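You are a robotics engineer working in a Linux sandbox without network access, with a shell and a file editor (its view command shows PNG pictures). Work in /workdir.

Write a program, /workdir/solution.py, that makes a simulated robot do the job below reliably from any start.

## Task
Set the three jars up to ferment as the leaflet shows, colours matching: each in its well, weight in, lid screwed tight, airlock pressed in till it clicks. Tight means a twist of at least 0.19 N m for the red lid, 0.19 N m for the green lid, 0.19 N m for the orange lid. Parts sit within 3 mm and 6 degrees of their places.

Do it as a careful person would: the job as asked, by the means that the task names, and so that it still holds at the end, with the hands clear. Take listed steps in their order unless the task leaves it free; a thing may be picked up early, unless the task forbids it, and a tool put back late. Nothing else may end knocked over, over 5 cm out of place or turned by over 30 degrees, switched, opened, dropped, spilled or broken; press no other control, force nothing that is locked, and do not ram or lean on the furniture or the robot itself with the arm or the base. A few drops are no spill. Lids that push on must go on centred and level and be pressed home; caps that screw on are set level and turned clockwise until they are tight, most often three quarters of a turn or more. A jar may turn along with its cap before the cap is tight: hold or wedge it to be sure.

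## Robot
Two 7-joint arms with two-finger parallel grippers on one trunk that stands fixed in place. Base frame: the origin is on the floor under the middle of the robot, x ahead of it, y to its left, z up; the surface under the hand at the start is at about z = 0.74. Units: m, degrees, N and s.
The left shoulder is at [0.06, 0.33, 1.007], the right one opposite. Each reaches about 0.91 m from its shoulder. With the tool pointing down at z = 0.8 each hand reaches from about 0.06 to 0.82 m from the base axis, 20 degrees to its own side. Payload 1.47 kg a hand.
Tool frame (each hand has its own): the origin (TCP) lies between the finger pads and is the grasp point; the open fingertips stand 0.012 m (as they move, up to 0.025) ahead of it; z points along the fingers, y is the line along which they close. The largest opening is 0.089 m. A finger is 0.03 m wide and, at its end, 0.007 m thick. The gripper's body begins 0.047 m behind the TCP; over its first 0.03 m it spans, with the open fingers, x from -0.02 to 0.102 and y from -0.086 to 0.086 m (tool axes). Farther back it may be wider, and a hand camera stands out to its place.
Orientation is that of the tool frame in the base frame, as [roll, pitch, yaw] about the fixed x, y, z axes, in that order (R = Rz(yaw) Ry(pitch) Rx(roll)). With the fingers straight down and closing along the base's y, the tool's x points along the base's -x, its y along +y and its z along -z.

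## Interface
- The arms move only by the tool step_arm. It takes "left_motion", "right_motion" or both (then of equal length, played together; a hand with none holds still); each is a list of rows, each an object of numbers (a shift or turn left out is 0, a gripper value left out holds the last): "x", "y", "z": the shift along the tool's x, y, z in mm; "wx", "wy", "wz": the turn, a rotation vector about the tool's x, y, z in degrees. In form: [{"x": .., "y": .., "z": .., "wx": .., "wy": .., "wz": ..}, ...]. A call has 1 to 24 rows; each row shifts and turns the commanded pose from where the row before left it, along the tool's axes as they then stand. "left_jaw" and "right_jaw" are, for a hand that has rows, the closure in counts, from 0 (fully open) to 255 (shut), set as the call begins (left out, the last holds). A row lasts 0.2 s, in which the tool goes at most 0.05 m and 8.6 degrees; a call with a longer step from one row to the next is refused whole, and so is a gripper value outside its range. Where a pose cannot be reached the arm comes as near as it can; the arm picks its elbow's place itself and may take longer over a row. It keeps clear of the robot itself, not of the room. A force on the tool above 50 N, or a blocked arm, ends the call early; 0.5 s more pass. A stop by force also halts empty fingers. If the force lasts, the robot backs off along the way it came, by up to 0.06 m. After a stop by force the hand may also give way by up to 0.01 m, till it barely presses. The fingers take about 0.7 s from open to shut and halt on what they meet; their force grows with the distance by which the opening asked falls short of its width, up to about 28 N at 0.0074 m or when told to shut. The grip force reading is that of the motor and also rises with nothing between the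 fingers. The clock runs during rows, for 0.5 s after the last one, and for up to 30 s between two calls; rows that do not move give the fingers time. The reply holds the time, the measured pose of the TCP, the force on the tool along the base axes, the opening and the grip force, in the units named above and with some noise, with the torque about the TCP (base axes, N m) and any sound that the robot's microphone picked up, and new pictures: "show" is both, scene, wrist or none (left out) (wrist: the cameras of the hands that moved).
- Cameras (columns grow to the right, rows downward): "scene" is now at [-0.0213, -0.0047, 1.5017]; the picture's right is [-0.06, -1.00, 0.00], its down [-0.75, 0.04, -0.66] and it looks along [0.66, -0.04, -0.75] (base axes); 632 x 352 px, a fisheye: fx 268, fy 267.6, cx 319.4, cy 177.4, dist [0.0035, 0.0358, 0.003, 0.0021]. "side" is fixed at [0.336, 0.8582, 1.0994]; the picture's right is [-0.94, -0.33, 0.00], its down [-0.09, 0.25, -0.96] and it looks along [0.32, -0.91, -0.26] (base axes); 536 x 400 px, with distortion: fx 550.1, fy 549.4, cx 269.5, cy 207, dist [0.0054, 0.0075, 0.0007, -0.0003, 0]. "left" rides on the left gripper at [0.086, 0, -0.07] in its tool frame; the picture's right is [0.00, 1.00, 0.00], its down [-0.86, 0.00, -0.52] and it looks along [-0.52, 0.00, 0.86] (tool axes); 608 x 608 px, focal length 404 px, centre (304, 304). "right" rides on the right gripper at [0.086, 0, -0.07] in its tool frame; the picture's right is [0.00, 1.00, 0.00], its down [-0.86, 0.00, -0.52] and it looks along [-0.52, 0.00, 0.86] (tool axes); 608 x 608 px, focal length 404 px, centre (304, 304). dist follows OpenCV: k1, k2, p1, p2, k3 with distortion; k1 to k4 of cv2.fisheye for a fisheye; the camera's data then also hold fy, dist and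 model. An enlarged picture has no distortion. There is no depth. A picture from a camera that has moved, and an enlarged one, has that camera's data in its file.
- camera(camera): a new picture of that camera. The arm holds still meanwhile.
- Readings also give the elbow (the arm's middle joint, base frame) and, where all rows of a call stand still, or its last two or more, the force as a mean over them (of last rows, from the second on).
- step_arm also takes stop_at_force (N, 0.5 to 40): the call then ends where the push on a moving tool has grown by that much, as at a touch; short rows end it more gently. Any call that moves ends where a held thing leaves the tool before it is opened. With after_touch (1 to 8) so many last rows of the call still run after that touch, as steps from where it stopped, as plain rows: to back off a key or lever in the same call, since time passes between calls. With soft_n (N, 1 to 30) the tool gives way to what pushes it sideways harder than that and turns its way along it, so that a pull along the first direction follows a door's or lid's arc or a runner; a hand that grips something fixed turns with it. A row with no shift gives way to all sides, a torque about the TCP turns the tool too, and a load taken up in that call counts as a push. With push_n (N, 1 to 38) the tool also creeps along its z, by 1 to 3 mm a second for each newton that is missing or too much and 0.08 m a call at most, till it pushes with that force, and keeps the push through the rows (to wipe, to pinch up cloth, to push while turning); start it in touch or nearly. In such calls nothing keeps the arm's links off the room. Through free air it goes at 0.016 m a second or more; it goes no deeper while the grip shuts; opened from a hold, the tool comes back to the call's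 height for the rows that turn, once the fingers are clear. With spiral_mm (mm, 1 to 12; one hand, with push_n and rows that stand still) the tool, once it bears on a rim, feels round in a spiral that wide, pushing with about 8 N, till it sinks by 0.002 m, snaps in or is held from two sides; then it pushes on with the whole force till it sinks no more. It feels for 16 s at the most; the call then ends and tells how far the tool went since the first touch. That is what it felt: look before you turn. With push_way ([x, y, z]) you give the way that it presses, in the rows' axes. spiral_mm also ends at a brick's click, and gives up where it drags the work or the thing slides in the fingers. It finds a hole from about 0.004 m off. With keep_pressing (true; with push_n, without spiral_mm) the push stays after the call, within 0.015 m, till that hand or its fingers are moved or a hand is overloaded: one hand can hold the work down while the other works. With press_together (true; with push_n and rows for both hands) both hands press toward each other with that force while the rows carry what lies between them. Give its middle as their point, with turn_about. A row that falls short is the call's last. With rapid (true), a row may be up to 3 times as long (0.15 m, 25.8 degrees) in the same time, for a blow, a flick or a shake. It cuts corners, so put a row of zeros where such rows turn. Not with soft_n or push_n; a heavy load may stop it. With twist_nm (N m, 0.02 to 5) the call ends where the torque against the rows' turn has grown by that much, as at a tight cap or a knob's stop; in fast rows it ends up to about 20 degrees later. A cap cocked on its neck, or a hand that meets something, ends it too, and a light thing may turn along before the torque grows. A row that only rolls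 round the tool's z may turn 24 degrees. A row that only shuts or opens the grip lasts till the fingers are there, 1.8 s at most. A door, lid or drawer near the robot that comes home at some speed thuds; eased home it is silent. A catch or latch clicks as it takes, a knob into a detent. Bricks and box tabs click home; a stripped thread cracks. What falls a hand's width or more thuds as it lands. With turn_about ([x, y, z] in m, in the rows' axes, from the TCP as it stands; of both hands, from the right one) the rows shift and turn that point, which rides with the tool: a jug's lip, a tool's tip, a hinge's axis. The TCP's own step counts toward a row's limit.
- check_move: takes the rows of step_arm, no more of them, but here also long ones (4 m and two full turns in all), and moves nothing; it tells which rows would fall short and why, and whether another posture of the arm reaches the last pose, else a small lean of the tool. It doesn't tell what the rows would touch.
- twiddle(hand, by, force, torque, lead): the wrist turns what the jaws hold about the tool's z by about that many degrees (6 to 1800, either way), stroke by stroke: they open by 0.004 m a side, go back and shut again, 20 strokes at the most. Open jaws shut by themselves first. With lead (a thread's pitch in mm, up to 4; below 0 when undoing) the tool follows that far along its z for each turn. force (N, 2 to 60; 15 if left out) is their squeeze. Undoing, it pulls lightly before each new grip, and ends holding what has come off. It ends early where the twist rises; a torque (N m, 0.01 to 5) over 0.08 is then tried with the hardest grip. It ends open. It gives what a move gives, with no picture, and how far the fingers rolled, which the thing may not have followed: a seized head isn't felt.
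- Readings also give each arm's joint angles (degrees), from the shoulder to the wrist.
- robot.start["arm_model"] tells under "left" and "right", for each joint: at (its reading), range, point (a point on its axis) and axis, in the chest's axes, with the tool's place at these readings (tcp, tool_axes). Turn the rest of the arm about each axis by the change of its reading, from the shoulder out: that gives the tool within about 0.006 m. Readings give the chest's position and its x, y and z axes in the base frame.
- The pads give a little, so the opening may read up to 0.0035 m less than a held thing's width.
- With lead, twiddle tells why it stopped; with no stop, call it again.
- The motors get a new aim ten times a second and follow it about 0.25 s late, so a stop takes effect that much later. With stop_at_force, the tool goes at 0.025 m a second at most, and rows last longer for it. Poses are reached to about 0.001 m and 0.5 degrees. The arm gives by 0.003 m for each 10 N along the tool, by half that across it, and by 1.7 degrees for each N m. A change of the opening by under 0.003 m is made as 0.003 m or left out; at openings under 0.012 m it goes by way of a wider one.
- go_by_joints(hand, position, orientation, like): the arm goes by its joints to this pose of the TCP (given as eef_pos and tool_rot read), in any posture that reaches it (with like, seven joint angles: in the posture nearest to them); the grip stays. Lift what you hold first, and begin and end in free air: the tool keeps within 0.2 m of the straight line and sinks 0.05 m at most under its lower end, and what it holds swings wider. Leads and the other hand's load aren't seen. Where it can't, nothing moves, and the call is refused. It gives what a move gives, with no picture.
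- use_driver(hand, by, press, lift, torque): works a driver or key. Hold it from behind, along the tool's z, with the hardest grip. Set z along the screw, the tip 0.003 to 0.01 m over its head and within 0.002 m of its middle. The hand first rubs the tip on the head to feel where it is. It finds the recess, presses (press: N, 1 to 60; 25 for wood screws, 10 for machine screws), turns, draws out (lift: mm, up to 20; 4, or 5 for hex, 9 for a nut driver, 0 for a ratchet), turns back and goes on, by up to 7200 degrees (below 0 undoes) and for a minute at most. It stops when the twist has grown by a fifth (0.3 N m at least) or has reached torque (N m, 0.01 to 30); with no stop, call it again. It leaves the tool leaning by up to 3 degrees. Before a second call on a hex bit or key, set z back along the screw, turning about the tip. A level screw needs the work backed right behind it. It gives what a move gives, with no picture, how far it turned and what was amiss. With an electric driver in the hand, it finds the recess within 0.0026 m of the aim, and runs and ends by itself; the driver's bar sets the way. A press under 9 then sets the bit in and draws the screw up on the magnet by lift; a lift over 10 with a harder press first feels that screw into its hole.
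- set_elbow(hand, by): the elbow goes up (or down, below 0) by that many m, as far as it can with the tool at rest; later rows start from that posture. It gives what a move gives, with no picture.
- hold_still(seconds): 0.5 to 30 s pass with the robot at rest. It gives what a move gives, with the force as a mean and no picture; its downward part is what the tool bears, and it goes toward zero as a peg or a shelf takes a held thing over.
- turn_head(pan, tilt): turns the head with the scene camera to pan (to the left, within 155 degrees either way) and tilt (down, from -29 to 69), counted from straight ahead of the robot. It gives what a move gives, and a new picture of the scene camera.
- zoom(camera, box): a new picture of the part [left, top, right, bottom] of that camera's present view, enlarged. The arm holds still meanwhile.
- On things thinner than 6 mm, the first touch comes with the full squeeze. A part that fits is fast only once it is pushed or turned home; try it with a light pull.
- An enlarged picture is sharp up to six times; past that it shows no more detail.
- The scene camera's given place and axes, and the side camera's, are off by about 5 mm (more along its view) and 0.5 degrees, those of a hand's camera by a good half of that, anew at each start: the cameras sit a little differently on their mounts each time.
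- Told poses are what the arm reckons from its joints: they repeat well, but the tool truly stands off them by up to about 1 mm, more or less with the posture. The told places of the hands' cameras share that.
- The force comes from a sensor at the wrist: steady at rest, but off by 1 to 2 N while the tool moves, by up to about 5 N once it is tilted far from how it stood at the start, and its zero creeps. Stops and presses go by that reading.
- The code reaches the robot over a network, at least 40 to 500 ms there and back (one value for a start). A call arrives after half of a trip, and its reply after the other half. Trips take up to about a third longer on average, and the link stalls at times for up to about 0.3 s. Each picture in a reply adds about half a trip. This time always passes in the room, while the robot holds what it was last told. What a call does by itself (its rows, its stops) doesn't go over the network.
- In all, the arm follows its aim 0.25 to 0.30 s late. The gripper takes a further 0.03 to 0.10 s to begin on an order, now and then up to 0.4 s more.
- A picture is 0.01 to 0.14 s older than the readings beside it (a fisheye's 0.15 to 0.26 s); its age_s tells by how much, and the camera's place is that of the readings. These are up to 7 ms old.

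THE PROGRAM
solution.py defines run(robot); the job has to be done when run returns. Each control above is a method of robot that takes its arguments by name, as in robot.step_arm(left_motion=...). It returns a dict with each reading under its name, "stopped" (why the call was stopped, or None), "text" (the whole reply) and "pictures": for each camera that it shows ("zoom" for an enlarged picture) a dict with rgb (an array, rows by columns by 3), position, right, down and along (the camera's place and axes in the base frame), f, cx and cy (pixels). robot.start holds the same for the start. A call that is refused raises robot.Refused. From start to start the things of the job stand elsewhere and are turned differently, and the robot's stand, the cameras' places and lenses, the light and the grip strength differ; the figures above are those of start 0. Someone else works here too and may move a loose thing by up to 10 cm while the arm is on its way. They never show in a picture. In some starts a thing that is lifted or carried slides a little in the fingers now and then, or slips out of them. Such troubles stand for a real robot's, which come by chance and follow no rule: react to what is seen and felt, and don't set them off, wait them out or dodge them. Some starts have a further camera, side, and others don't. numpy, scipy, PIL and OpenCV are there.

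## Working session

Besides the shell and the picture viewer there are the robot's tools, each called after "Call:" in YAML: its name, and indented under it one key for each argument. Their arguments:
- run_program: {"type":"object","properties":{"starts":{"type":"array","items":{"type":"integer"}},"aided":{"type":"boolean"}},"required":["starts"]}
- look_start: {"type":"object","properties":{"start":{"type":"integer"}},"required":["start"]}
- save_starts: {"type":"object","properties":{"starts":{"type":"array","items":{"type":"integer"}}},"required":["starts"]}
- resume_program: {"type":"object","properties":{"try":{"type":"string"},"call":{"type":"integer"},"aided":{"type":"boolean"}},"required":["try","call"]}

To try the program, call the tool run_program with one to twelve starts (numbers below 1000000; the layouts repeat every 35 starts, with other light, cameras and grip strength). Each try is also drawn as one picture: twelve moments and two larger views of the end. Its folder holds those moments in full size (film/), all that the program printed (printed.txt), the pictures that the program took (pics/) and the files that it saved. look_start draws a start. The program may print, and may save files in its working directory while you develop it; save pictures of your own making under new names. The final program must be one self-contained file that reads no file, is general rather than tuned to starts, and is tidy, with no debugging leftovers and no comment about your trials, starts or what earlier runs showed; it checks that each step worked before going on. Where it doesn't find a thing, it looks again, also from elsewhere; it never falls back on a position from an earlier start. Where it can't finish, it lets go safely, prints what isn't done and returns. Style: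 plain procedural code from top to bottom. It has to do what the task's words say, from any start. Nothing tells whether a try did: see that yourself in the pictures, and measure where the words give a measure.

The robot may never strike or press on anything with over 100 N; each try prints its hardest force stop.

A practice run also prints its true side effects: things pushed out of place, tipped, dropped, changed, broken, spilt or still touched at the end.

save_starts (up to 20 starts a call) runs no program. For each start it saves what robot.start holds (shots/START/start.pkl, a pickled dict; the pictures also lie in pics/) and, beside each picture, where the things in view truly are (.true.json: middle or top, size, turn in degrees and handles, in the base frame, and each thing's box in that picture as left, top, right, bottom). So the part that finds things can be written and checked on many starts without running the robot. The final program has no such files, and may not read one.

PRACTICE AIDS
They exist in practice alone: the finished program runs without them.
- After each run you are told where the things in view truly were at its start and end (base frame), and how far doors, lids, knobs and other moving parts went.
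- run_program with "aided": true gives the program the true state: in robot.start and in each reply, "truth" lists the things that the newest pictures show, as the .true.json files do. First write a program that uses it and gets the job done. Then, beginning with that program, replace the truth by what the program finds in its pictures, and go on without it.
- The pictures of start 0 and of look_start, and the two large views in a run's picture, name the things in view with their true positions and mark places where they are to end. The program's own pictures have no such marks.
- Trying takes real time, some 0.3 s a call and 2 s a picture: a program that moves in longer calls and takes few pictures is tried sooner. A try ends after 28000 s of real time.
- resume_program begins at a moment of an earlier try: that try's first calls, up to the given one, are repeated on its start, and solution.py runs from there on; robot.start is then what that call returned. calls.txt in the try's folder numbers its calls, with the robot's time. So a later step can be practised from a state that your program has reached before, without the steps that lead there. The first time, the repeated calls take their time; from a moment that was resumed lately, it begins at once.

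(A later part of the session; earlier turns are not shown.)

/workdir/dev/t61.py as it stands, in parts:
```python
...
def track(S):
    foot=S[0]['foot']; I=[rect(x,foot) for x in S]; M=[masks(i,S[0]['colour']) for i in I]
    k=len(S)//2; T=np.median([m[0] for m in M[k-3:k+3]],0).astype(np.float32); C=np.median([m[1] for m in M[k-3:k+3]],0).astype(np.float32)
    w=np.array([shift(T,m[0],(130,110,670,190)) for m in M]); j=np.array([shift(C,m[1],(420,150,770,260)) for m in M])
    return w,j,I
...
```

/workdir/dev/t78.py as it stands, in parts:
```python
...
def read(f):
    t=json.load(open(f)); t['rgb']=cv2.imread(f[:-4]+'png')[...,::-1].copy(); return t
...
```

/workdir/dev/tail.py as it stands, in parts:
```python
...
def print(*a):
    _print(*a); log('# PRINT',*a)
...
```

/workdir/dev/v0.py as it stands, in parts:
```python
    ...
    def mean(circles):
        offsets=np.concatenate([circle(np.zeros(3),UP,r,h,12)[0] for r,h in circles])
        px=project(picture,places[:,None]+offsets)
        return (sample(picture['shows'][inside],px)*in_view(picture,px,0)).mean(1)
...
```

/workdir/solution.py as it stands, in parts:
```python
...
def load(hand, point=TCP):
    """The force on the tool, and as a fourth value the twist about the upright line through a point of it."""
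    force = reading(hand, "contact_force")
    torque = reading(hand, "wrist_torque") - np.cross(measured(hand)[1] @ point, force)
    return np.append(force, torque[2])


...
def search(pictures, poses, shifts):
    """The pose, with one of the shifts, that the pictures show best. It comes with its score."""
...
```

Call:
run_program:
  starts: [5011,5016,5013,4009,2102,2100,4000,1021,1025,2105]
  aided: true

```text
start 5011: the program ran to its end; ended at 1550 s after 911 calls; force stops 0; side effects: none; picture: runs/072_start5011/film.png
truly, at the start (base frame, m): jar board middle [0.723, -0.047, 0.754], turned -84.0 degrees; beet jar middle [0.816, 0.284, 0.794], turned -49.0 degrees; glass weight middle [0.589, 0.301, 0.751], turned -93.0 degrees; bean jar middle [0.721, 0.389, 0.794], turned -86.0 degrees; glass weight middle [0.492, 0.143, 0.751], turned -96.0 degrees; carrot jar middle [0.662, 0.231, 0.794], turned -96.0 degrees; glass weight middle [0.552, 0.073, 0.751], turned -125.0 degrees; red lid middle [0.445, -0.32, 0.75], turned -122.0 degrees; red airlock middle [0.707, -0.345, 0.793], turned -86.0 degrees; green lid middle [0.601, -0.372, 0.75], turned -77.0 degrees; green airlock middle [0.712, -0.415, 0.793], turned -86.0 degrees; orange lid middle [0.505, -0.135, 0.75], turned -122.0 degrees; orange airlock middle [0.701, -0.276, 0.793], turned -86.0 degrees
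truly, at the end (base frame, m): jar board middle [0.726, -0.046, 0.754], turned -84.0 degrees; beet jar middle [0.714, 0.059, 0.802], turned -90.0 degrees; glass weight middle [0.713, 0.059, 0.829], turned -135.0 degrees; bean jar middle [0.727, -0.045, 0.802], turned -120.0 degrees; glass weight middle [0.727, -0.046, 0.829], turned -123.0 degrees; carrot jar middle [0.738, -0.15, 0.802], turned -134.0 degrees; glass weight middle [0.738, -0.15, 0.829], turned -174.0 degrees; red lid middle [0.714, 0.059, 0.854], turned -146.0 degrees; red airlock middle [0.707, -0.345, 0.793], turned -86.0 degrees; green lid middle [0.727, -0.045, 0.854], turned -74.0 degrees; green airlock middle [0.712, -0.415, 0.793], turned -86.0 degrees; orange lid middle [0.738, -0.15, 0.854], turned 176.0 degrees; orange airlock middle [0.701, -0.276, 0.793], turned -86.0 degrees
The orange weight: it slipped out of the fingers.
All three jars are set up.
calls 911 t 1550.0 real 1760 cpu 36

start 5016: the program ran to its end; ended at 1578 s after 901 calls; force stops 0; side effects: none; picture: runs/072_start5016/film.png
truly, at the start (base frame, m): jar board middle [0.685, -0.05, 0.754], turned -90.0 degrees; beet jar middle [0.866, 0.288, 0.794], turned -93.0 degrees; glass weight middle [0.585, 0.315, 0.751], turned -86.0 degrees; bean jar middle [0.745, 0.387, 0.794], turned -82.0 degrees; glass weight middle [0.511, 0.218, 0.751], turned -87.0 degrees; carrot jar middle [0.807, 0.092, 0.794], turned -66.0 degrees; glass weight middle [0.675, 0.227, 0.751], turned -61.0 degrees; red lid middle [0.501, -0.376, 0.75], turned -75.0 degrees; red airlock middle [0.756, -0.375, 0.793], turned -70.0 degrees; green lid middle [0.632, -0.373, 0.75], turned -108.0 degrees; green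 airlock middle [0.78, -0.441, 0.793], turned -70.0 degrees; orange lid middle [0.529, -0.212, 0.75], turned -78.0 degrees; orange airlock middle [0.732, -0.309, 0.793], turned -70.0 degrees
truly, at the end (base frame, m): jar board middle [0.688, -0.049, 0.754], turned -90.0 degrees; beet jar middle [0.688, 0.057, 0.802], turned -134.0 degrees; glass weight middle [0.688, 0.056, 0.829], turned -127.0 degrees; bean jar middle [0.688, -0.048, 0.802], turned -115.0 degrees; glass weight middle [0.688, -0.152, 0.829], turned -126.0 degrees; carrot jar middle [0.689, -0.153, 0.802], turned -96.0 degrees; glass weight middle [0.688, -0.048, 0.829], turned -94.0 degrees; red lid middle [0.688, 0.057, 0.854], turned -101.0 degrees; red airlock middle [0.756, -0.375, 0.793], turned -70.0 degrees; green lid middle [0.688, -0.048, 0.854], turned -96.0 degrees; green airlock middle [0.78, -0.441, 0.793], turned -70.0 degrees; orange lid middle [0.689, -0.153, 0.854], turned -123.0 degrees; orange airlock middle [0.732, -0.309, 0.793], turned -70.0 degrees
All three jars are set up.
calls 901 t 1577.7 real 1765 cpu 47

start 5013: the program ran to its end; ended at 1457 s after 865 calls; force stops 0; side effects: none; picture: runs/072_start5013/film.png
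truly, at the start (base frame, m): jar board middle [0.701, -0.048, 0.754], turned -89.0 degrees; beet jar middle [0.817, 0.167, 0.794], turned -74.0 degrees; glass weight middle [0.467, 0.237, 0.751], turned -91.0 degrees; bean jar middle [0.831, 0.31, 0.794], turned -57.0 degrees; glass weight middle [0.539, 0.262, 0.751], turned -72.0 degrees; carrot jar middle [0.673, 0.223, 0.794], turned -98.0 degrees; glass weight middle [0.589, 0.184, 0.751], turned -58.0 degrees; red lid middle [0.455, -0.345, 0.75], turned -128.0 degrees; red airlock middle [0.694, -0.401, 0.793], turned -100.0 degrees; green lid middle [0.556, -0.377, 0.75], turned -77.0 degrees; green airlock middle [0.682, -0.47, 0.793], turned -100.0 degrees; orange lid middle [0.597, -0.135, 0.75], turned -118.0 degrees; orange airlock middle [0.707, -0.332, 0.793], turned -100.0 degrees
truly, at the end (base frame, m): jar board middle [0.704, -0.046, 0.754], turned -89.0 degrees; beet jar middle [0.701, 0.059, 0.802], turned -79.0 degrees; glass weight middle [0.707, -0.151, 0.829], turned -135.0 degrees; bean jar middle [0.704, -0.046, 0.802], turned -73.0 degrees; glass weight middle [0.7, 0.06, 0.829], turned -78.0 degrees; carrot jar middle [0.707, -0.15, 0.802], turned -119.0 degrees; glass weight middle [0.704, -0.047, 0.829], turned -73.0 degrees; red lid middle [0.701, 0.059, 0.854], turned -130.0 degrees; red airlock middle [0.694, -0.401, 0.793], turned -100.0 degrees; green lid middle [0.704, -0.046, 0.854], turned -94.0 degrees; green airlock middle [0.682, -0.47, 0.793], turned -100.0 degrees; orange lid middle [0.707, -0.15, 0.854], turned 55.0 degrees; orange airlock middle [0.707, -0.332, 0.793], turned -100.0 degrees; airlock stand middle [0.694, -0.401, 0.754], turned -100.0 degrees
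All three jars are set up.
calls 865 t 1457.0 real 1660 cpu 41

start 4009: the program ran to its end; ended at 1606 s after 935 calls; force stops 0; side effects: none; picture: runs/072_start4009/film.png
truly, at the start (base frame, m): jar board middle [0.71, -0.042, 0.754], turned -95.0 degrees; beet jar middle [0.801, 0.32, 0.794], turned -90.0 degrees; glass weight middle [0.523, 0.316, 0.751], turned -59.0 degrees; bean jar middle [0.631, 0.394, 0.794], turned -85.0 degrees; glass weight middle [0.463, 0.106, 0.751], turned -112.0 degrees; carrot jar middle [0.705, 0.197, 0.794], turned -92.0 degrees; glass weight middle [0.474, 0.025, 0.751], turned -60.0 degrees; red lid middle [0.599, -0.426, 0.75], turned -111.0 degrees; red airlock middle [0.714, -0.36, 0.793], turned -97.0 degrees; green lid middle [0.528, -0.24, 0.75], turned -121.0 degrees; green airlock middle [0.706, -0.429, 0.793], turned -97.0 degrees; orange lid middle [0.617, -0.267, 0.75], turned -90.0 degrees; orange airlock middle [0.722, -0.29, 0.793], turned -97.0 degrees; airlock stand middle [0.714, -0.36, 0.754], turned -97.0 degrees
truly, at the end (base frame, m): jar board middle [0.714, -0.043, 0.754], turned -95.0 degrees; beet jar middle [0.724, 0.063, 0.802], turned -154.0 degrees; glass weight middle [0.723, 0.064, 0.829], turned -124.0 degrees; bean jar middle [0.714, -0.042, 0.802], turned -123.0 degrees; glass weight middle [0.712, -0.042, 0.829], turned -140.0 degrees; carrot jar middle [0.705, -0.147, 0.802], turned -135.0 degrees; glass weight middle [0.704, -0.147, 0.829], turned -110.0 degrees; red lid middle [0.724, 0.063, 0.854], turned -146.0 degrees; red airlock middle [0.714, -0.36, 0.793], turned -97.0 degrees; green lid middle [0.714, -0.042, 0.854], turned -159.0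 degrees; green airlock middle [0.706, -0.429, 0.793], turned -97.0 degrees; orange lid middle [0.705, -0.147, 0.854], turned -163.0 degrees; orange airlock middle [0.722, -0.29, 0.793], turned -97.0 degrees
All three jars are set up.
calls 935 t 1606.0 real 1793 cpu 37

start 2102: the program ran to its end; ended at 1377 s after 908 calls; force stops 0; side effects: none; picture: runs/072_start2102/film.png
truly, at the start (base frame, m): jar board middle [0.72, -0.053, 0.754], turned -89.0 degrees; beet jar middle [0.794, 0.281, 0.794], turned -77.0 degrees; glass weight middle [0.574, 0.291, 0.751], turned -70.0 degrees; bean jar middle [0.69, 0.39, 0.794], turned -106.0 degrees; glass weight middle [0.472, 0.203, 0.751], turned -116.0 degrees; carrot jar middle [0.703, 0.202, 0.794], turned -77.0 degrees; glass weight middle [0.53, 0.017, 0.751], turned -56.0 degrees; red lid middle [0.559, -0.437, 0.75], turned -110.0 degrees; red airlock middle [0.711, -0.396, 0.793], turned -96.0 degrees; green lid middle [0.468, -0.266, 0.75], turned -87.0 degrees; green airlock middle [0.703, -0.466, 0.793], turned -96.0 degrees; orange lid middle [0.499, -0.163, 0.75], turned -119.0 degrees; orange airlock middle [0.719, -0.326, 0.793], turned -96.0 degrees; airlock stand middle [0.711, -0.396, 0.754], turned -96.0 degrees
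truly, at the end (base frame, m): jar board middle [0.723, -0.049, 0.754], turned -89.0 degrees; beet jar middle [0.719, 0.056, 0.802], turned -97.0 degrees; glass weight middle [0.718, 0.057, 0.829], turned -87.0 degrees; bean jar middle [0.723, -0.048, 0.802], turned -127.0 degrees; glass weight middle [0.723, -0.047, 0.829], turned -129.0 degrees; carrot jar middle [0.724, -0.154, 0.802], turned -101.0 degrees; glass weight middle [0.725, -0.153, 0.829], turned -74.0 degrees; red lid middle [0.719, 0.056, 0.854], turned -102.0 degrees; red airlock middle [0.711, -0.396, 0.793], turned -96.0 degrees; green lid middle [0.723, -0.048, 0.854], turned -109.0 degrees; green airlock middle [0.703, -0.466, 0.793], turned -96.0 degrees; orange lid middle [0.724, -0.154, 0.854], turned -165.0 degrees; orange airlock middle [0.719, -0.326, 0.793], turned -96.0 degrees; airlock stand middle [0.711, -0.396, 0.754], turned -96.0 degrees
All three jars are set up.
calls 908 t 1376.9 real 1554 cpu 36

start 2100: the program ran to its end; ended at 1568 s after 938 calls; force stops 0; side effects: none; picture: runs/072_start2100/film.png
truly, at the start (base frame, m): jar board middle [0.707, -0.058, 0.754], turned -89.0 degrees; beet jar middle [0.832, 0.262, 0.794], turned -63.0 degrees; glass weight middle [0.442, 0.254, 0.751], turned -113.0 degrees; bean jar middle [0.73, 0.337, 0.794], turned -79.0 degrees; glass weight middle [0.607, 0.23, 0.751], turned -97.0 degrees; carrot jar middle [0.687, 0.216, 0.794], turned -112.0 degrees; glass weight middle [0.607, 0.058, 0.751], turned -79.0 degrees; red lid middle [0.565, -0.458, 0.75], turned -86.0 degrees; red airlock middle [0.758, -0.377, 0.793], turned -107.0 degrees; green lid middle [0.577, -0.336, 0.75], turned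 -72.0 degrees; green airlock middle [0.737, -0.443, 0.793], turned -107.0 degrees; orange lid middle [0.564, -0.219, 0.75], turned -87.0 degrees; orange airlock middle [0.779, -0.31, 0.793], turned -107.0 degrees
truly, at the end (base frame, m): jar board middle [0.711, -0.056, 0.754], turned -89.0 degrees; beet jar middle [0.71, 0.049, 0.802], turned -83.0 degrees; glass weight middle [0.711, -0.055, 0.829], turned -151.0 degrees; bean jar middle [0.711, -0.055, 0.802], turned -111.0 degrees; glass weight middle [0.71, 0.05, 0.829], turned -103.0 degrees; carrot jar middle [0.712, -0.161, 0.802], turned -142.0 degrees; glass weight middle [0.711, -0.161, 0.829], turned 107.0 degrees; red lid middle [0.71, 0.049, 0.854], turned -78.0 degrees; red airlock middle [0.758, -0.377, 0.793], turned -107.0 degrees; green lid middle [0.711, -0.055, 0.854], turned -90.0 degrees; green airlock middle [0.737, -0.443, 0.793], turned -107.0 degrees; orange lid middle [0.712, -0.161, 0.854], turned -122.0 degrees; orange airlock middle [0.779, -0.31, 0.793], turned -107.0 degrees
All three jars are set up.
calls 938 t 1568.0 real 1756 cpu 38

start 4000: the program ran to its end; ended at 1422 s after 909 calls; force stops 0; side effects: none; picture: runs/072_start4000/film.png
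truly, at the start (base frame, m): jar board middle [0.722, -0.059, 0.754], turned -90.0 degrees; beet jar middle [0.836, 0.237, 0.794], turned -53.0 degrees; glass weight middle [0.45, 0.264, 0.751], turned -59.0 degrees; bean jar middle [0.693, 0.292, 0.794], turned -72.0 degrees; glass weight middle [0.588, 0.253, 0.751], turned -100.0 degrees; carrot jar middle [0.707, 0.172, 0.794], turned -98.0 degrees; glass weight middle [0.542, 0.029, 0.751], turned -106.0 degrees; red lid middle [0.494, -0.393, 0.75], turned -122.0 degrees; red airlock middle [0.732, -0.361, 0.793], turned -69.0 degrees; green lid middle [0.615, -0.38, 0.75], turned -84.0 degrees; green airlock middle [0.757, -0.427, 0.793], turned -69.0 degrees; orange lid middle [0.566, -0.134, 0.75], turned -57.0 degrees; orange airlock middle [0.708, -0.296, 0.793], turned -69.0 degrees
truly, at the end (base frame, m): jar board middle [0.726, -0.057, 0.754], turned -90.0 degrees; beet jar middle [0.725, 0.049, 0.802], turned -80.0 degrees; glass weight middle [0.725, -0.055, 0.829], turned -58.0 degrees; bean jar middle [0.725, -0.056, 0.802], turned -81.0 degrees; glass weight middle [0.725, 0.048, 0.829], turned -111.0 degrees; carrot jar middle [0.727, -0.161, 0.802], turned -148.0 degrees; glass weight middle [0.727, -0.161, 0.829], turned -120.0 degrees; red lid middle [0.725, 0.049, 0.854], turned -123.0 degrees; red airlock middle [0.732, -0.361, 0.793], turned -69.0 degrees; green lid middle [0.725, -0.056, 0.854], turned -46.0 degrees; green airlock middle [0.757, -0.427, 0.793], turned -69.0 degrees; orange lid middle [0.727, -0.161, 0.854], turned -125.0 degrees; orange airlock middle [0.708, -0.296, 0.793], turned -69.0 degrees
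The green weight: it slipped out of the fingers.
The orange lid: it is no longer there.
All three jars are set up.
calls 909 t 1422.0 real 1655 cpu 38

start 1021: the program ran to its end; ended at 1433 s after 909 calls; force stops 0; side effects: none; picture: runs/072_start1021/film.png
truly, at the start (base frame, m): jar board middle [0.723, -0.047, 0.754], turned -84.0 degrees; beet jar middle [0.816, 0.284, 0.794], turned -49.0 degrees; glass weight middle [0.589, 0.301, 0.751], turned -93.0 degrees; bean jar middle [0.721, 0.389, 0.794], turned -86.0 degrees; glass weight middle [0.492, 0.143, 0.751], turned -96.0 degrees; carrot jar middle [0.662, 0.231, 0.794], turned -96.0 degrees; glass weight middle [0.552, 0.073, 0.751], turned -125.0 degrees; red lid middle [0.445, -0.32, 0.75], turned -122.0 degrees; red airlock middle [0.707, -0.345, 0.793], turned -86.0 degrees; green lid middle [0.601, -0.372, 0.75], turned -77.0 degrees; green airlock middle [0.712, -0.415, 0.793], turned -86.0 degrees; orange lid middle [0.505, -0.135, 0.75], turned -122.0 degrees; orange airlock middle [0.701, -0.276, 0.793], turned -86.0 degrees; airlock stand middle [0.707, -0.345, 0.754], turned -86.0 degrees
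truly, at the end (base frame, m): jar board middle [0.726, -0.045, 0.754], turned -84.0 degrees; beet jar middle [0.714, 0.06, 0.802], turned -75.0 degrees; glass weight middle [0.714, 0.059, 0.829], turned -120.0 degrees; bean jar middle [0.725, -0.044, 0.802], turned -105.0 degrees; glass weight middle [0.726, -0.043, 0.829], turned -108.0 degrees; carrot jar middle [0.738, -0.15, 0.802], turned -122.0 degrees; glass weight middle [0.737, -0.15, 0.829], turned -162.0 degrees; red lid middle [0.714, 0.06, 0.854], turned -136.0 degrees; red airlock middle [0.707, -0.345, 0.793], turned -86.0 degrees; green lid middle [0.725, -0.044, 0.854], turned -55.0 degrees; green airlock middle [0.712, -0.415, 0.793], turned -86.0 degrees; orange lid middle [0.738, -0.15, 0.854], turned 177.0 degrees; orange airlock middle [0.701, -0.276, 0.793], turned -86.0 degrees
All three jars are set up.
calls 909 t 1432.7 real 1590 cpu 37

start 1025: the program ran to its end; ended at 1408 s after 906 calls; force stops 0; side effects: none; picture: runs/072_start1025/film.png
truly, at the start (base frame, m): jar board middle [0.722, -0.059, 0.754], turned -90.0 degrees; beet jar middle [0.836, 0.237, 0.794], turned -53.0 degrees; glass weight middle [0.45, 0.264, 0.751], turned -59.0 degrees; bean jar middle [0.693, 0.292, 0.794], turned -72.0 degrees; glass weight middle [0.588, 0.253, 0.751], turned -100.0 degrees; carrot jar middle [0.707, 0.172, 0.794], turned -98.0 degrees; glass weight middle [0.542, 0.029, 0.751], turned -106.0 degrees; red lid middle [0.494, -0.393, 0.75], turned -122.0 degrees; red airlock middle [0.732, -0.361, 0.793], turned -69.0 degrees; green lid middle [0.615, -0.38, 0.75], turned -84.0 degrees; green airlock middle [0.757, -0.427, 0.793], turned -69.0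 degrees; orange lid middle [0.566, -0.134, 0.75], turned -57.0 degrees; orange airlock middle [0.708, -0.296, 0.793], turned -69.0 degrees
truly, at the end (base frame, m): jar board middle [0.724, -0.057, 0.754], turned -90.0 degrees; beet jar middle [0.724, 0.049, 0.802], turned -71.0 degrees; glass weight middle [0.723, -0.056, 0.829], turned -95.0 degrees; bean jar middle [0.724, -0.056, 0.802], turned -102.0 degrees; glass weight middle [0.723, 0.05, 0.829], turned -100.0 degrees; carrot jar middle [0.723, -0.161, 0.802], turned -141.0 degrees; glass weight middle [0.723, -0.16, 0.829], turned 98.0 degrees; red lid middle [0.724, 0.049, 0.854], turned -109.0 degrees; red airlock middle [0.732, -0.361, 0.793], turned -69.0 degrees; green lid middle [0.724, -0.056, 0.854], turned -73.0 degrees; green airlock middle [0.757, -0.427, 0.793], turned -69.0 degrees; orange lid middle [0.723, -0.161, 0.854], turned -89.0 degrees; orange airlock middle [0.708, -0.296, 0.793], turned -69.0 degrees
The orange weight: it slipped out of the fingers.
All three jars are set up.
calls 906 t 1407.6 real 1615 cpu 39

start 2105: the program ran to its end; ended at 1675 s after 881 calls; force stops 0; side effects: none; picture: runs/072_start2105/film.png
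truly, at the start (base frame, m): jar board middle [0.685, -0.05, 0.754], turned -90.0 degrees; beet jar middle [0.866, 0.218, 0.794], turned -49.0 degrees; glass weight middle [0.617, 0.293, 0.751], turned -126.0 degrees; bean jar middle [0.714, 0.328, 0.794], turned -86.0 degrees; glass weight middle [0.487, 0.106, 0.751], turned -115.0 degrees; carrot jar middle [0.676, 0.186, 0.794], turned -93.0 degrees; glass weight middle [0.562, 0.088, 0.751], turned -120.0 degrees; red lid middle [0.593, -0.463, 0.75], turned -108.0 degrees; red airlock middle [0.756, -0.336, 0.793], turned -90.0 degrees; green lid middle [0.539, -0.335, 0.75], turned -77.0 degrees; green airlock middle [0.757, -0.406, 0.793], turned -90.0 degrees; orange lid middle [0.667, -0.298, 0.75], turned -102.0 degrees; orange airlock middle [0.756, -0.266, 0.793], turned -90.0 degrees; airlock stand middle [0.756, -0.336, 0.754], turned -90.0 degrees
truly, at the end (base frame, m): jar board middle [0.689, -0.049, 0.754], turned -90.0 degrees; beet jar middle [0.688, 0.057, 0.802], turned -55.0 degrees; glass weight middle [0.688, 0.056, 0.829], turned -147.0 degrees; bean jar middle [0.688, -0.048, 0.802], turned -96.0 degrees; glass weight middle [0.687, -0.155, 0.829], turned -136.0 degrees; carrot jar middle [0.689, -0.154, 0.802], turned -110.0 degrees; glass weight middle [0.687, -0.047, 0.829], turned -141.0 degrees; red lid middle [0.688, 0.057, 0.854], turned -98.0 degrees; red airlock middle [0.756, -0.336, 0.793], turned -90.0 degrees; green lid middle [0.688, -0.048, 0.854], turned -90.0 degrees; green airlock middle [0.757, -0.406, 0.793], turned -90.0 degrees; orange lid middle [0.689, -0.154, 0.854], turned 31.0 degrees; orange airlock middle [0.756, -0.266, 0.793], turned -90.0 degrees
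The green weight: it slipped out of the fingers.
All three jars are set up.
calls 881 t 1674.4 real 1870 cpu 38
```

```bash
cd /workdir && cp dev/final_069.py solution.py
```

```text
(no output)
```

```bash
cd /workdir/dev && cmp ../solution.py final_069.py && cat > t84.py <<'EOF'
# centring sequences from logs
import sys,glob,re,numpy as np
num=r'(-?[\d.]+(?:e-?\d+)?)'
def vec(s): return np.array([float(x) for x in re.findall(num,s)])
N=[];A=[];E=[]
for d in sorted(sum([glob.glob(f'/workdir/runs/{r}_*') for r in sys.argv[1:]],[])):
    L=open(d+'/log.txt').read().split('\n'); S={}
    for i,l in enumerate(L):
        if l.startswith('# LOOK weight_is_in') and 'weight [' in l and 'mouth' in L[i-2]:
            S.setdefault(l.split()[4],[]).append(np.linalg.norm((vec(re.search(r'\[(.*?)\]',l).group(1))-vec(re.search(r'\[(.*?)\]',L[i-2]).group(1)))[:2])*1e3)
    print(d[-9:],' | '.join(c[0]+' '+' '.join('%.1f'%x for x in v) for c,v in S.items()))
    for v in S.values(): N.append(len(v)-1); A+=v[1:]; E.append(v[-1])
print('shifts',np.bincount(N),'after a push',np.percentile(A,[50,75,90,100]).round(1),'accepted',np.percentile(E,[50,90,100]).round(1))
EOF
python3 t84.py 072; cat > t85.py <<'EOF'
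exec(open('t61.py').read().split("if __name__")[0])
import collections, multiprocessing as mp
def one(d):
    A=pickle.load(open(d+'/shots.pkl','rb')); out=[]
    for c in ('red','green','orange'):
        S=[x for x in A if x['colour']==c]
        if not S: continue
        w,j,I=track(S); o=w-j
        out+=[(d[-4:]+c[0],S[k]['tag'],o[k]-o[k-1],j[k]-j[k-1],S[k]['reading']['contact_force'],S[k]['n']) for k in range(1,len(S))]
    return out
if __name__=='__main__':
    with mp.Pool(2) as p: R=sum(p.map(one,sorted(sum([glob.glob(f'/workdir/runs/{r}_*') for r in sys.argv[1:]],[]))),[])
    pickle.dump(R,open('t85.pkl','wb')); D=collections.defaultdict(list)
    for who,tag,w,j,F,n in R: D[tag].append((w,j,F[2],np.hypot(*F[:2])))
    for k,v in sorted(D.items()):
        v=np.array(v); print(f'{k:16}',len(v),'w rms %.2f'%np.sqrt((v[:,0]**2).mean()),'>0.3: %d'%(abs(v[:,0])>0.3).sum(),'top',np.sort(abs(v[:,0]))[-4:].round(1),'| j rms %.2f'%np.sqrt((v[:,1]**2).mean()),'Fz %.1f side %.1f'%(v[:,2].mean(),v[:,3].mean()))
EOF
timeout 550 python3 t85.py 072
```

```text
start1021 r 1.0 0.5 | g 0.8 2.6 1.1 | o 0.6
start1025 r 1.0 0.0 | g 1.8 1.7 0.9 | o 0.6
start2100 r 2.5 2.1 1.0 | g 0.9 0.4 | o 1.1 1.2 0.5
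start2102 r 0.1 | g 2.3 3.0 2.4 2.3 1.2 | o 3.3 0.9
start2105 r 1.5 0.4 | g 0.6 | o 0.8 0.2
start4000 r 0.7 | g 3.7 2.3 1.6 1.6 1.3 | o 0.8
start4009 r 1.2 1.8 2.3 1.2 | g 1.1 1.3 1.6 0.7 | o 1.3 0.3
start5011 r 1.2 1.2 0.5 | g 0.3 | o 2.0 0.2
start5013 r 0.7 | g 0.1 | o 0.4
start5016 r 1.7 1.4 0.0 | g 0.5 | o 0.4
shifts [12  8  6  2  2] after a push [1.2 1.7 2.3 3. ] accepted [0.5 1.1 1.3]
begin lid        1 w rms 0.00 >0.3: 0 top [0.] | j rms 0.00 Fz 0.5 side 1.1
end lid          30 w rms 0.20 >0.3: 3 top [0.2 0.3 0.3 0.9] | j rms 0.45 Fz -0.0 side 0.6
opened hard      120 w rms 0.13 >0.3: 6 top [0.4 0.4 0.4 0.8] | j rms 0.52 Fz 0.1 side 0.6
opened light     120 w rms 0.09 >0.3: 1 top [0.2 0.3 0.3 0.3] | j rms 0.37 Fz 0.0 side 0.6
opened now       150 w rms 0.07 >0.3: 1 top [0.2 0.2 0.2 0.4] | j rms 0.25 Fz 0.0 side 0.6
opened slow      120 w rms 0.06 >0.3: 1 top [0.1 0.1 0.2 0.3] | j rms 0.25 Fz 0.1 side 0.6
seat opened      30 w rms 62187103.66 >0.3: 1 top [1.00000000e-01 1.00000000e-01 2.00000000e-01 3.40612795e+08] | j rms 0.25 Fz 0.1 side 0.5
seated           30 w rms 62187104.88 >0.3: 5 top [5.00000000e-01 6.00000000e-01 1.20000000e+00 3.40612801e+08] | j rms 0.49 Fz 0.5 side 0.8
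strokes          30 w rms 0.29 >0.3: 5 top [0.4 0.5 0.5 1.2] | j rms 1.01 Fz 4.4 side 2.0
tightened        30 w rms 0.19 >0.3: 4 top [0.3 0.3 0.4 0.6] | j rms 0.91 Fz 4.7 side 1.7
turned hard      120 w rms 0.14 >0.3: 5 top [0.3 0.4 0.4 0.5] | j rms 0.88 Fz 13.9 side 4.6
turned light     120 w rms 0.12 >0.3: 4 top [0.3 0.3 0.4 0.6] | j rms 0.86 Fz 2.9 side 1.9
turned now       150 w rms 0.55 >0.3: 2 top [0.2 0.3 0.3 6.7] | j rms 0.69 Fz 5.9 side 2.3
turned slow      120 w rms 0.09 >0.3: 2 top [0.2 0.3 0.3 0.3] | j rms 0.59 Fz 6.2 side 2.1
```

```bash
cd /workdir; ls dev | head -100; cmp solution.py dev/final_069.py && echo same; wc -l solution.py; cat dev/build.sh; diff dev/bak069/p5_steps.py dev/p5_steps.py
```

```text
adopt.py
bak042
bak045
bak051
bak069
base.py
build.sh
cal.pkl
cand.pkl
col2.py
colors.py
data.py
dims.py
drops.py
e1.py
e10.py
e11.py
e12.py
e13.py
e14.py
e15.py
e16.py
e17.py
e18.py
e19.py
e2.py
e20.py
e21.py
e22.py
e23.py
e24.py
e3.py
e4.py
e5.py
e6.py
e7.py
e8.py
e9.py
ed.py
ends_046.png
ends_050.png
ends_051.png
ends_064.png
ends_069.png
feel.py
feel2.py
film29.png
final.py
final_051.py
final_069.py
final_before_tidy.py
h.sh
hand29.png
insp.pkl
insp_new.py
kin.py
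lay.py
logger.py
m.png
mkres.py
mont.py
off.py
off2.py
old_p2.py
old_p4.py
old_p5.py
p1_motion.py
p2_vision.py
p3_finding.py
p4_handling.py
p5_steps.py
peek.py
pic.py
prof.py
reg.py
res.py
s29.png
short.py
slides.py
slips.py
stats.py
t.py
t1.py
t10.py
t11.py
t12.py
t13.py
t14.py
t15.py
t16.py
t17.py
t18.py
t19.py
t2.py
t20.py
t21.py
t22.py
t23.py
t24.py
t25.py
same
1550 solution.py
#!/bin/bash
cd /workdir/dev
cat p1_motion.py p2_vision.py p3_finding.py p4_handling.py p5_steps.py > final.py
if [ "$1" = final ]; then cp final.py ../solution.py; else cat final.py logger.py tail.py $@ > ../solution.py; fi
python3 -m py_compile ../solution.py && wc -l ../solution.py
12a13,14
> # The play of a finger between the glass and the knob of a weight that lies in the middle.
> KNOB_ROOM = 0.0047
56c58
<     return weight["there"] and apart(weight["foot"], jar["foot"]) < min(0.0011 + 0.0002 * weight["shifts"], 0.0023)
---
>     return weight["there"] and apart(weight["foot"], jar["foot"]) < min(0.0008 + 0.0002 * weight["shifts"], 0.002)
71c73,76
<         by_knob, by_wall = (jar["foot"] + (radius + gap / 2) * outward for radius in (KNOB_WIDTH / 2 + 0.007, 0.0185))
---
>         # A leaning finger has its tip ahead of where it passes the jar's neck.
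>         ahead = 0.01 * math.tan(math.radians(lean)) * way(heading)
>         by_knob = jar["foot"] + ahead + (KNOB_WIDTH / 2 + 0.007 + gap / 2) * outward
>         by_wall = by_knob + (KNOB_ROOM + off @ outward) / 2 * outward
```

```bash
cd /workdir; cat dev/p5_steps.py
```

```text
# ------------------------------------------------------------------------------------- the steps

# Each step is a look, which tells whether the part is as it should be, and the work that gets it there.
ATTEMPTS = 14
# The twist that a lid is given, well over the 0.19 N m that it needs, and the push that keeps its jar from turning.
TWIST, HOLD_DOWN = 0.27, 20.0
# How far the hand aims below a part that it turns or lets go of, so that the jar does not rock and jolt its weight.
STEADYING = 0.0045 * UP
# The opening that frees a weight's knob and still fits into a jar's mouth.
MOUTH_GAP = 0.0168
# The play of a finger between the glass and the knob of a weight that lies in the middle.
KNOB_ROOM = 0.0047
LID_DOWN = RIM - 0.012


def jar_of(thing):
    return state["things"]["jar", thing["colour"]]


def sight_jar(picture, jar):
    """Tells whether the open jar stands in its well, and notes just where."""
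    mouth = refind(picture, dict(jar, kind="mouth", foot=at(well_of(jar), TABLE + WELL_FLOOR), axis=UP), 0.02)
    if mouth["score"] < 0.35 or mouth["support"] < LIKELY or abs(mouth["foot"][2] - TABLE - WELL_FLOOR) > 0.005:
        return False
    jar.update(foot=levelled(picture, mouth, TABLE + WELL_FLOOR)["foot"], axis=UP, lost=False)
    return True


def jar_is_set(jar):
    """Tells whether the jar stands in its well; if not, notes just where the well is."""
    picture = overlook(worker(jar), well_of(jar))
    if sight_jar(picture, jar):
        return True
    ring = refind(picture, state["wells"][jar["colour"]], 0.012)
    if ring["support"] > 0.8:
        state["wells"][jar["colour"]].update(levelled(picture, ring, TABLE + BOARD_TOP))
    return False


def set_jar(jar):
    hand, floor = fetch(jar), TABLE + WELL_FLOOR
    seat(hand, jar, well_of(jar), TABLE + BOARD_TOP + 0.008, (floor - 0.02, floor + 0.012), 0.003, 7.0)
    release(hand, FULL_GAP)


def weight_is_in(weight):
    """Tells whether the weight lies knob up in the middle of its jar."""
    jar = jar_of(weight)
    picture = overlook(worker(weight), jar["foot"])
    if not sight_jar(picture, jar):
        raise Trouble("its jar is not seen in its well")
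    pose = refind(picture, dict(weight, foot=jar["foot"] + VEG_TOP * UP, axis=UP), 0.008)
    weight["there"] = pose["score"] > 0.65 and pose["support"] > LIKELY
    if weight["there"]:
        weight.update(foot=levelled(picture, pose, jar["foot"][2] + VEG_TOP)["foot"], axis=UP, lost=False)
    return weight["there"] and apart(weight["foot"], jar["foot"]) < min(0.0008 + 0.0002 * weight["shifts"], 0.002)


def knob_depth(lean):
    """The lowest height of the TCP at which the fingers can open inside a jar's mouth."""
    return RIM + 0.0045 + 0.015 * math.sin(math.radians(lean))


def centre_weight(hand, weight, jar):
    """Shifts a weight inside its jar: with the rim between the fingers, the back of the inner one pushes the knob."""
    off, radial, gap = weight["foot"] - jar["foot"], bearing(hand, jar["foot"]), 0.026
    turn = (math.degrees(math.atan2(off[1], off[0])) - radial) % 180 - 90
    for share, lean in itertools.product(np.linspace(1, 0, 7), range(10)):
        heading = radial + share * turn
        outward = way(heading + 90) * np.sign(off @ way(heading + 90))
        # A leaning finger has its tip ahead of where it passes the jar's neck.
        ahead = 0.01 * math.tan(math.radians(lean)) * way(heading)
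        by_knob = jar["foot"] + ahead + (KNOB_WIDTH / 2 + 0.007 + gap / 2) * outward
        by_wall = by_knob + (KNOB_ROOM + off @ outward) / 2 * outward
        if in_reach(hand, at(by_wall, ceiling()), heading, lean, 0.640):
            break
    tip, top = fingertip(gap), jar["foot"][2] + VEG_TOP + WEIGHT_HEIGHT
    go_over(hand, at(by_knob - attitude(heading, lean) @ tip, ceiling()), heading, lean, gap=gap)
    if lower(hand, top + 0.004, tip, 3) > top + 0.006:
        raise Trouble("the fingers met something")
    move(hand, at(by_wall, top + 0.004), point=tip, step=0.002, free=False)
    depth = lower(hand, top - 0.004, tip, 6, step=0.002)
    if depth < top - 0.0015:
        move(hand, at(by_knob, depth), point=tip, step=0.001, free=False)
        move(hand, at((by_knob + by_wall) / 2, depth), point=tip, step=0.001, free=False)
        weight["shifts"] += 1
    release(hand, gap, RIM + 0.02)


def put_weight_in(weight):
    """Lowers the weight into its jar by the knob; one that lies in it already is shifted to the middle."""
    jar = jar_of(weight)
    if weight["there"]:
        return centre_weight(worker(weight), weight, jar)
    hand = fetch(weight)
    foot, axis = weight["held"]
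    home = max(jar["foot"][2] + VEG_TOP + 0.0005, knob_depth(righting_lean(axis)) + foot @ axis)
    seat(hand, weight, jar["foot"], RIM + 0.006, (home, home + 0.005), 0.001)
    release(hand, MOUTH_GAP, RIM + 0.02)


def sight_lid(picture, lid):
    """Tells whether the lid is on its jar, and notes how it sits."""
    poses = [dict(lid, foot=at(jar_of(lid)["foot"], z), axis=UP) for z in (LID_DOWN, LID_DOWN + 0.006, RIM)]
    pose = search([picture], poses, grid(0.025, 0.001))
    if pose["score"] < 0.55:
        return False
    lid.update(fit([picture], pose, across(UP)), lost=False)
    return lid["support"] > LIKELY


def lid_is_tight(lid):
    """Tells whether the lid has taken the full twist and sits level and all the way down."""
    jar = jar_of(lid)
    picture = overlook(worker(lid), jar["foot"])
    lid["there"] = sight_lid(picture, lid)
    if not lid["there"] and not sight_jar(picture, jar):
        raise Trouble("its jar is not seen in its well")
    return lid["there"] and lid.get("twisted", False) and lid["foot"][2] < LID_DOWN + 0.003 and upright(lid)


def regrip(hand, point, place, heading):
    """Lets go of the lid and takes it anew at this heading. Gives the force and twist that are read with no load."""
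    set_gap(hand, 0.074)
    move(hand, place, heading, point=point, turn=8.4)
    call("hold_still", seconds=0.8)
    zero = load(hand, point)
    if abs(set_gap(hand, 0.0) - 2 * LID_RADIUS) > 0.004:
        raise Trouble("the fingers did not close on it")
    return zero


def tighten(hand, point, place):
    """Presses the jar into its well, so that it holds, and turns the lid in small steps. Tells if it got tight."""
    zero = regrip(hand, point, place, bearing(hand, place) + 25)
    move(hand, place - 0.01 * UP, point=point, step=0.003, free=False)
    twists, tight = [], False
    while not tight and len(twists) < 16:
        give = GIVE * ((load(hand, point) - zero)[:3] - HOLD_DOWN * UP)
        goal = np.clip(place_of(hand, point) + give, place - [0.008, 0.008, 0.02], place + 0.008)
        move(hand, goal, state[hand]["heading"] - 3.5, point=point, turn=2.0, free=False)
        twists.append((load(hand, point) - zero)[3])
        tight = sum(twists[-2:]) / 2 >= TWIST
    move(hand, place - STEADYING, state[hand]["heading"] + 0.5, point=point, step=0.003, free=False)
    return tight or np.median(twists[-7:]) >= TWIST - 0.03


def screw_on(hand, lid, place):
    """Turns the lid clockwise in strokes, pressing lightly, until it stops and can be tightened."""
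    point, radial = STANDING["lid"][0], bearing(hand, place)
    for _ in range(12):
        regrip(hand, point, place, radial + 45)
        move(hand, place - STEADYING, point=point, step=0.002, free=False)
        if move(hand, place - STEADYING - 0.001 * UP, radial - 45, point=point, free=False, twist_nm=0.1)["stopped"]:
            move(hand, place - STEADYING, point=point, step=0.002, free=False)
            if tighten(hand, point, place):
                lid["twisted"] = True
                return
    raise Trouble("it does not get tight")


def screw_lid_on(lid):
    """Sets the lid level on its jar, unless it sits on the thread already, and screws it tight."""
    hand, jar = worker(lid), jar_of(lid)
    lid["twisted"] = False
    if lid["there"] and upright(lid) and lid["foot"][2] < RIM - 0.004:
        place, lean = lid["foot"], needed_lean(lid)
        heading = bearing(hand, place) + 45
        go_over(hand, at(place - attitude(heading, lean) @ STANDING["lid"][0], ceiling()), heading, lean, gap=0.074)
        if lower(hand, LID_DOWN, STANDING["lid"][0], 6) > LID_DOWN + 0.003:
            raise Trouble("the fingers met something")
    else:
        fetch(lid, lid["there"])
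        place = place_of(hand, seat(hand, lid, jar["foot"], RIM + 0.005, (LID_DOWN + 0.001, RIM - 0.0035), 0.0012))
        lid.update(as_held(hand, lid))
        state["held"] = None
    screw_on(hand, lid, at(place, LID_DOWN))
    release(hand, 0.080)


def airlock_is_home(airlock):
    """Tells whether the airlock has clicked and stands in its lid; if not, notes just where the grommet is."""
    lid = state["things"]["lid", airlock["colour"]]
    state["top"] = LID_DOWN + 0.012 + AIRLOCK_HEIGHT
    picture = overlook(worker(airlock), lid["foot"])
    seen = search([picture], [lid], grid(0.03, 0.001))
    hole = project(picture, seen["foot"] + LID_HEIGHT * UP + grid(0.006, 0.001))
    airlock["there"] = sample(picture["shows"][airlock["colour"]], hole[None]).mean() > 0.45
    if airlock["there"]:
        airlock.update(foot=lid["foot"] + 0.004 * UP, axis=UP, lost=False)
    elif apart(seen["foot"], jar_of(lid)["foot"]) < 0.01 and sight_lid(picture, lid):
        lid.update(levelled(picture, lid, LID_DOWN))
    else:
        raise Trouble("its lid is not seen in its place")
    return airlock["there"] and airlock.get("clicked", False)


def press_airlock_in(airlock):
    """Presses the airlock home in its grommet; one that stands in it already gets a harder push from above."""
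    hand, lid, clicks = worker(airlock), state["things"]["lid", airlock["colour"]], state["clicks"]
    if airlock["there"]:
        heading, lean = bearing(hand, lid["foot"]), least_lean(hand, at(lid["foot"], ceiling()))
        corner, cap = fingertip(0.0) - [0.015 * min(1.0, lean / 3), 0.0, 0.0], airlock["foot"] + AIRLOCK_HEIGHT * UP
        go_over(hand, at(cap - attitude(heading, lean) @ corner, ceiling()), heading, lean, gap=0.0)
        lower(hand, cap[2] - 0.008, corner, 3, step=0.002)
        most, gap = 42.0, 0.0
    else:
        fetch(airlock)
        home = (LID_DOWN + 0.007, LID_DOWN + 0.012)
        seat(hand, airlock, lid["foot"], LID_DOWN + LID_HEIGHT + 0.005, home, 0.003, 11.0)
        most, gap = 22.0, airlock["grip"]["opening"]
    if state["clicks"] == clicks:
        call("hold_still", seconds=0.5)
        height = place_of(hand)[2]
        press(hand, load(hand), most, 0.05)
        if place_of(hand)[2] < height - 0.02:
            raise Trouble("it is not in its grommet")
    move(hand, place_of(hand) - STEADYING, step=0.002, free=False)
    airlock["clicked"] = state["clicks"] > clicks
    release(hand, gap)


STEPS = (
    ("jar", ("orange", "green", "red"), jar_is_set, set_jar, "is not in its well"),
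    ("weight", ("red", "green", "orange"), weight_is_in, put_weight_in, "is not in its jar"),
    ("lid", ("red", "green", "orange"), lid_is_tight, screw_lid_on, "is not screwed tight"),
    ("airlock", ("red", "green", "orange"), airlock_is_home, press_airlock_in, "is not pressed in"),
)


def complete(thing, is_done, work, may_wait):
    """Looks and works in turn until the part is as it should be, or is blocked and may wait."""
    troubled = False
    for attempt in range(ATTEMPTS + 1):
        try:
            if troubled:
                recover()
            troubled = False
            if is_done(thing):
                thing["placed"] = True
                return
            if attempt < ATTEMPTS:
                work(thing)
        except Trouble as trouble:
            print(f"The {thing['colour']} {thing['kind']}: {trouble}.")
            if may_wait and isinstance(trouble, Blocked):
                return
            troubled = True
    if troubled:
        recover()
    raise Trouble(f"the {thing['colour']} {thing['kind']} could not be placed")


def prepare(work, *given):
    """Does a piece of the preparation, and starts it anew after a trouble."""
    for _ in range(2):
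        try:
            return work(*given)
        except Trouble as trouble:
            print(f"Starting this anew: {trouble}.")
            withdraw()
    return work(*given)


def withdraw():
    """Takes both hands clear of the work."""
    for hand in SIDE:
        try:
            park(hand)
        except Trouble as trouble:
            print(f"The {hand} hand could not be parked: {trouble}.")


def run(robot):
    """Looks the table over, takes the steps in the leaflet's order and tells what has been done."""
    state.update(robot=robot, reading=robot.start, hand="left", held=None, clicks=0, top=RIM + 0.008)
    state.update(table={}, fixtures=[], mount={hand: np.zeros(6) for hand in SIDE})
    state["head shift"] = np.zeros(3)
    state["wells"] = {colour: new_thing("well", colour) for colour in COLOURS}
    state["things"] = {(kind, colour): new_thing(kind, colour)
                       for kind in ("lid", "airlock", "weight", "jar") for colour in COLOURS[::-1]}
    for hand in SIDE:
        (position, axes), (_, pitch, yaw) = measured(hand), reading(hand, "tool_rot")
        state[hand] = dict(position=position, axes=axes, heading=float(yaw), lean=-float(pitch))
    try:
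        prepare(unfold)
        prepare(survey)
        prepare(calibrate, "right")
        prepare(find_stand)
        prepare(calibrate, "left")
        for kind, colours, is_done, work, _ in STEPS:
            # A part that is blocked gets its turn again when the others of its kind are out of the way.
            for may_wait, colour in itertools.product((True, False), colours):
                if not state["things"][kind, colour]["placed"]:
                    complete(state["things"][kind, colour], is_done, work, may_wait)
            withdraw()
    except Trouble as trouble:
        print(f"Stopping: {trouble}.")
        withdraw()
    left = [f"the {colour} {kind} {fault}" for kind, colours, _, _, fault in STEPS for colour in colours
            if not state["things"][kind, colour]["placed"]]
    print("Not done: " + "; ".join(left) + "." if left else "All three jars are set up.")
```

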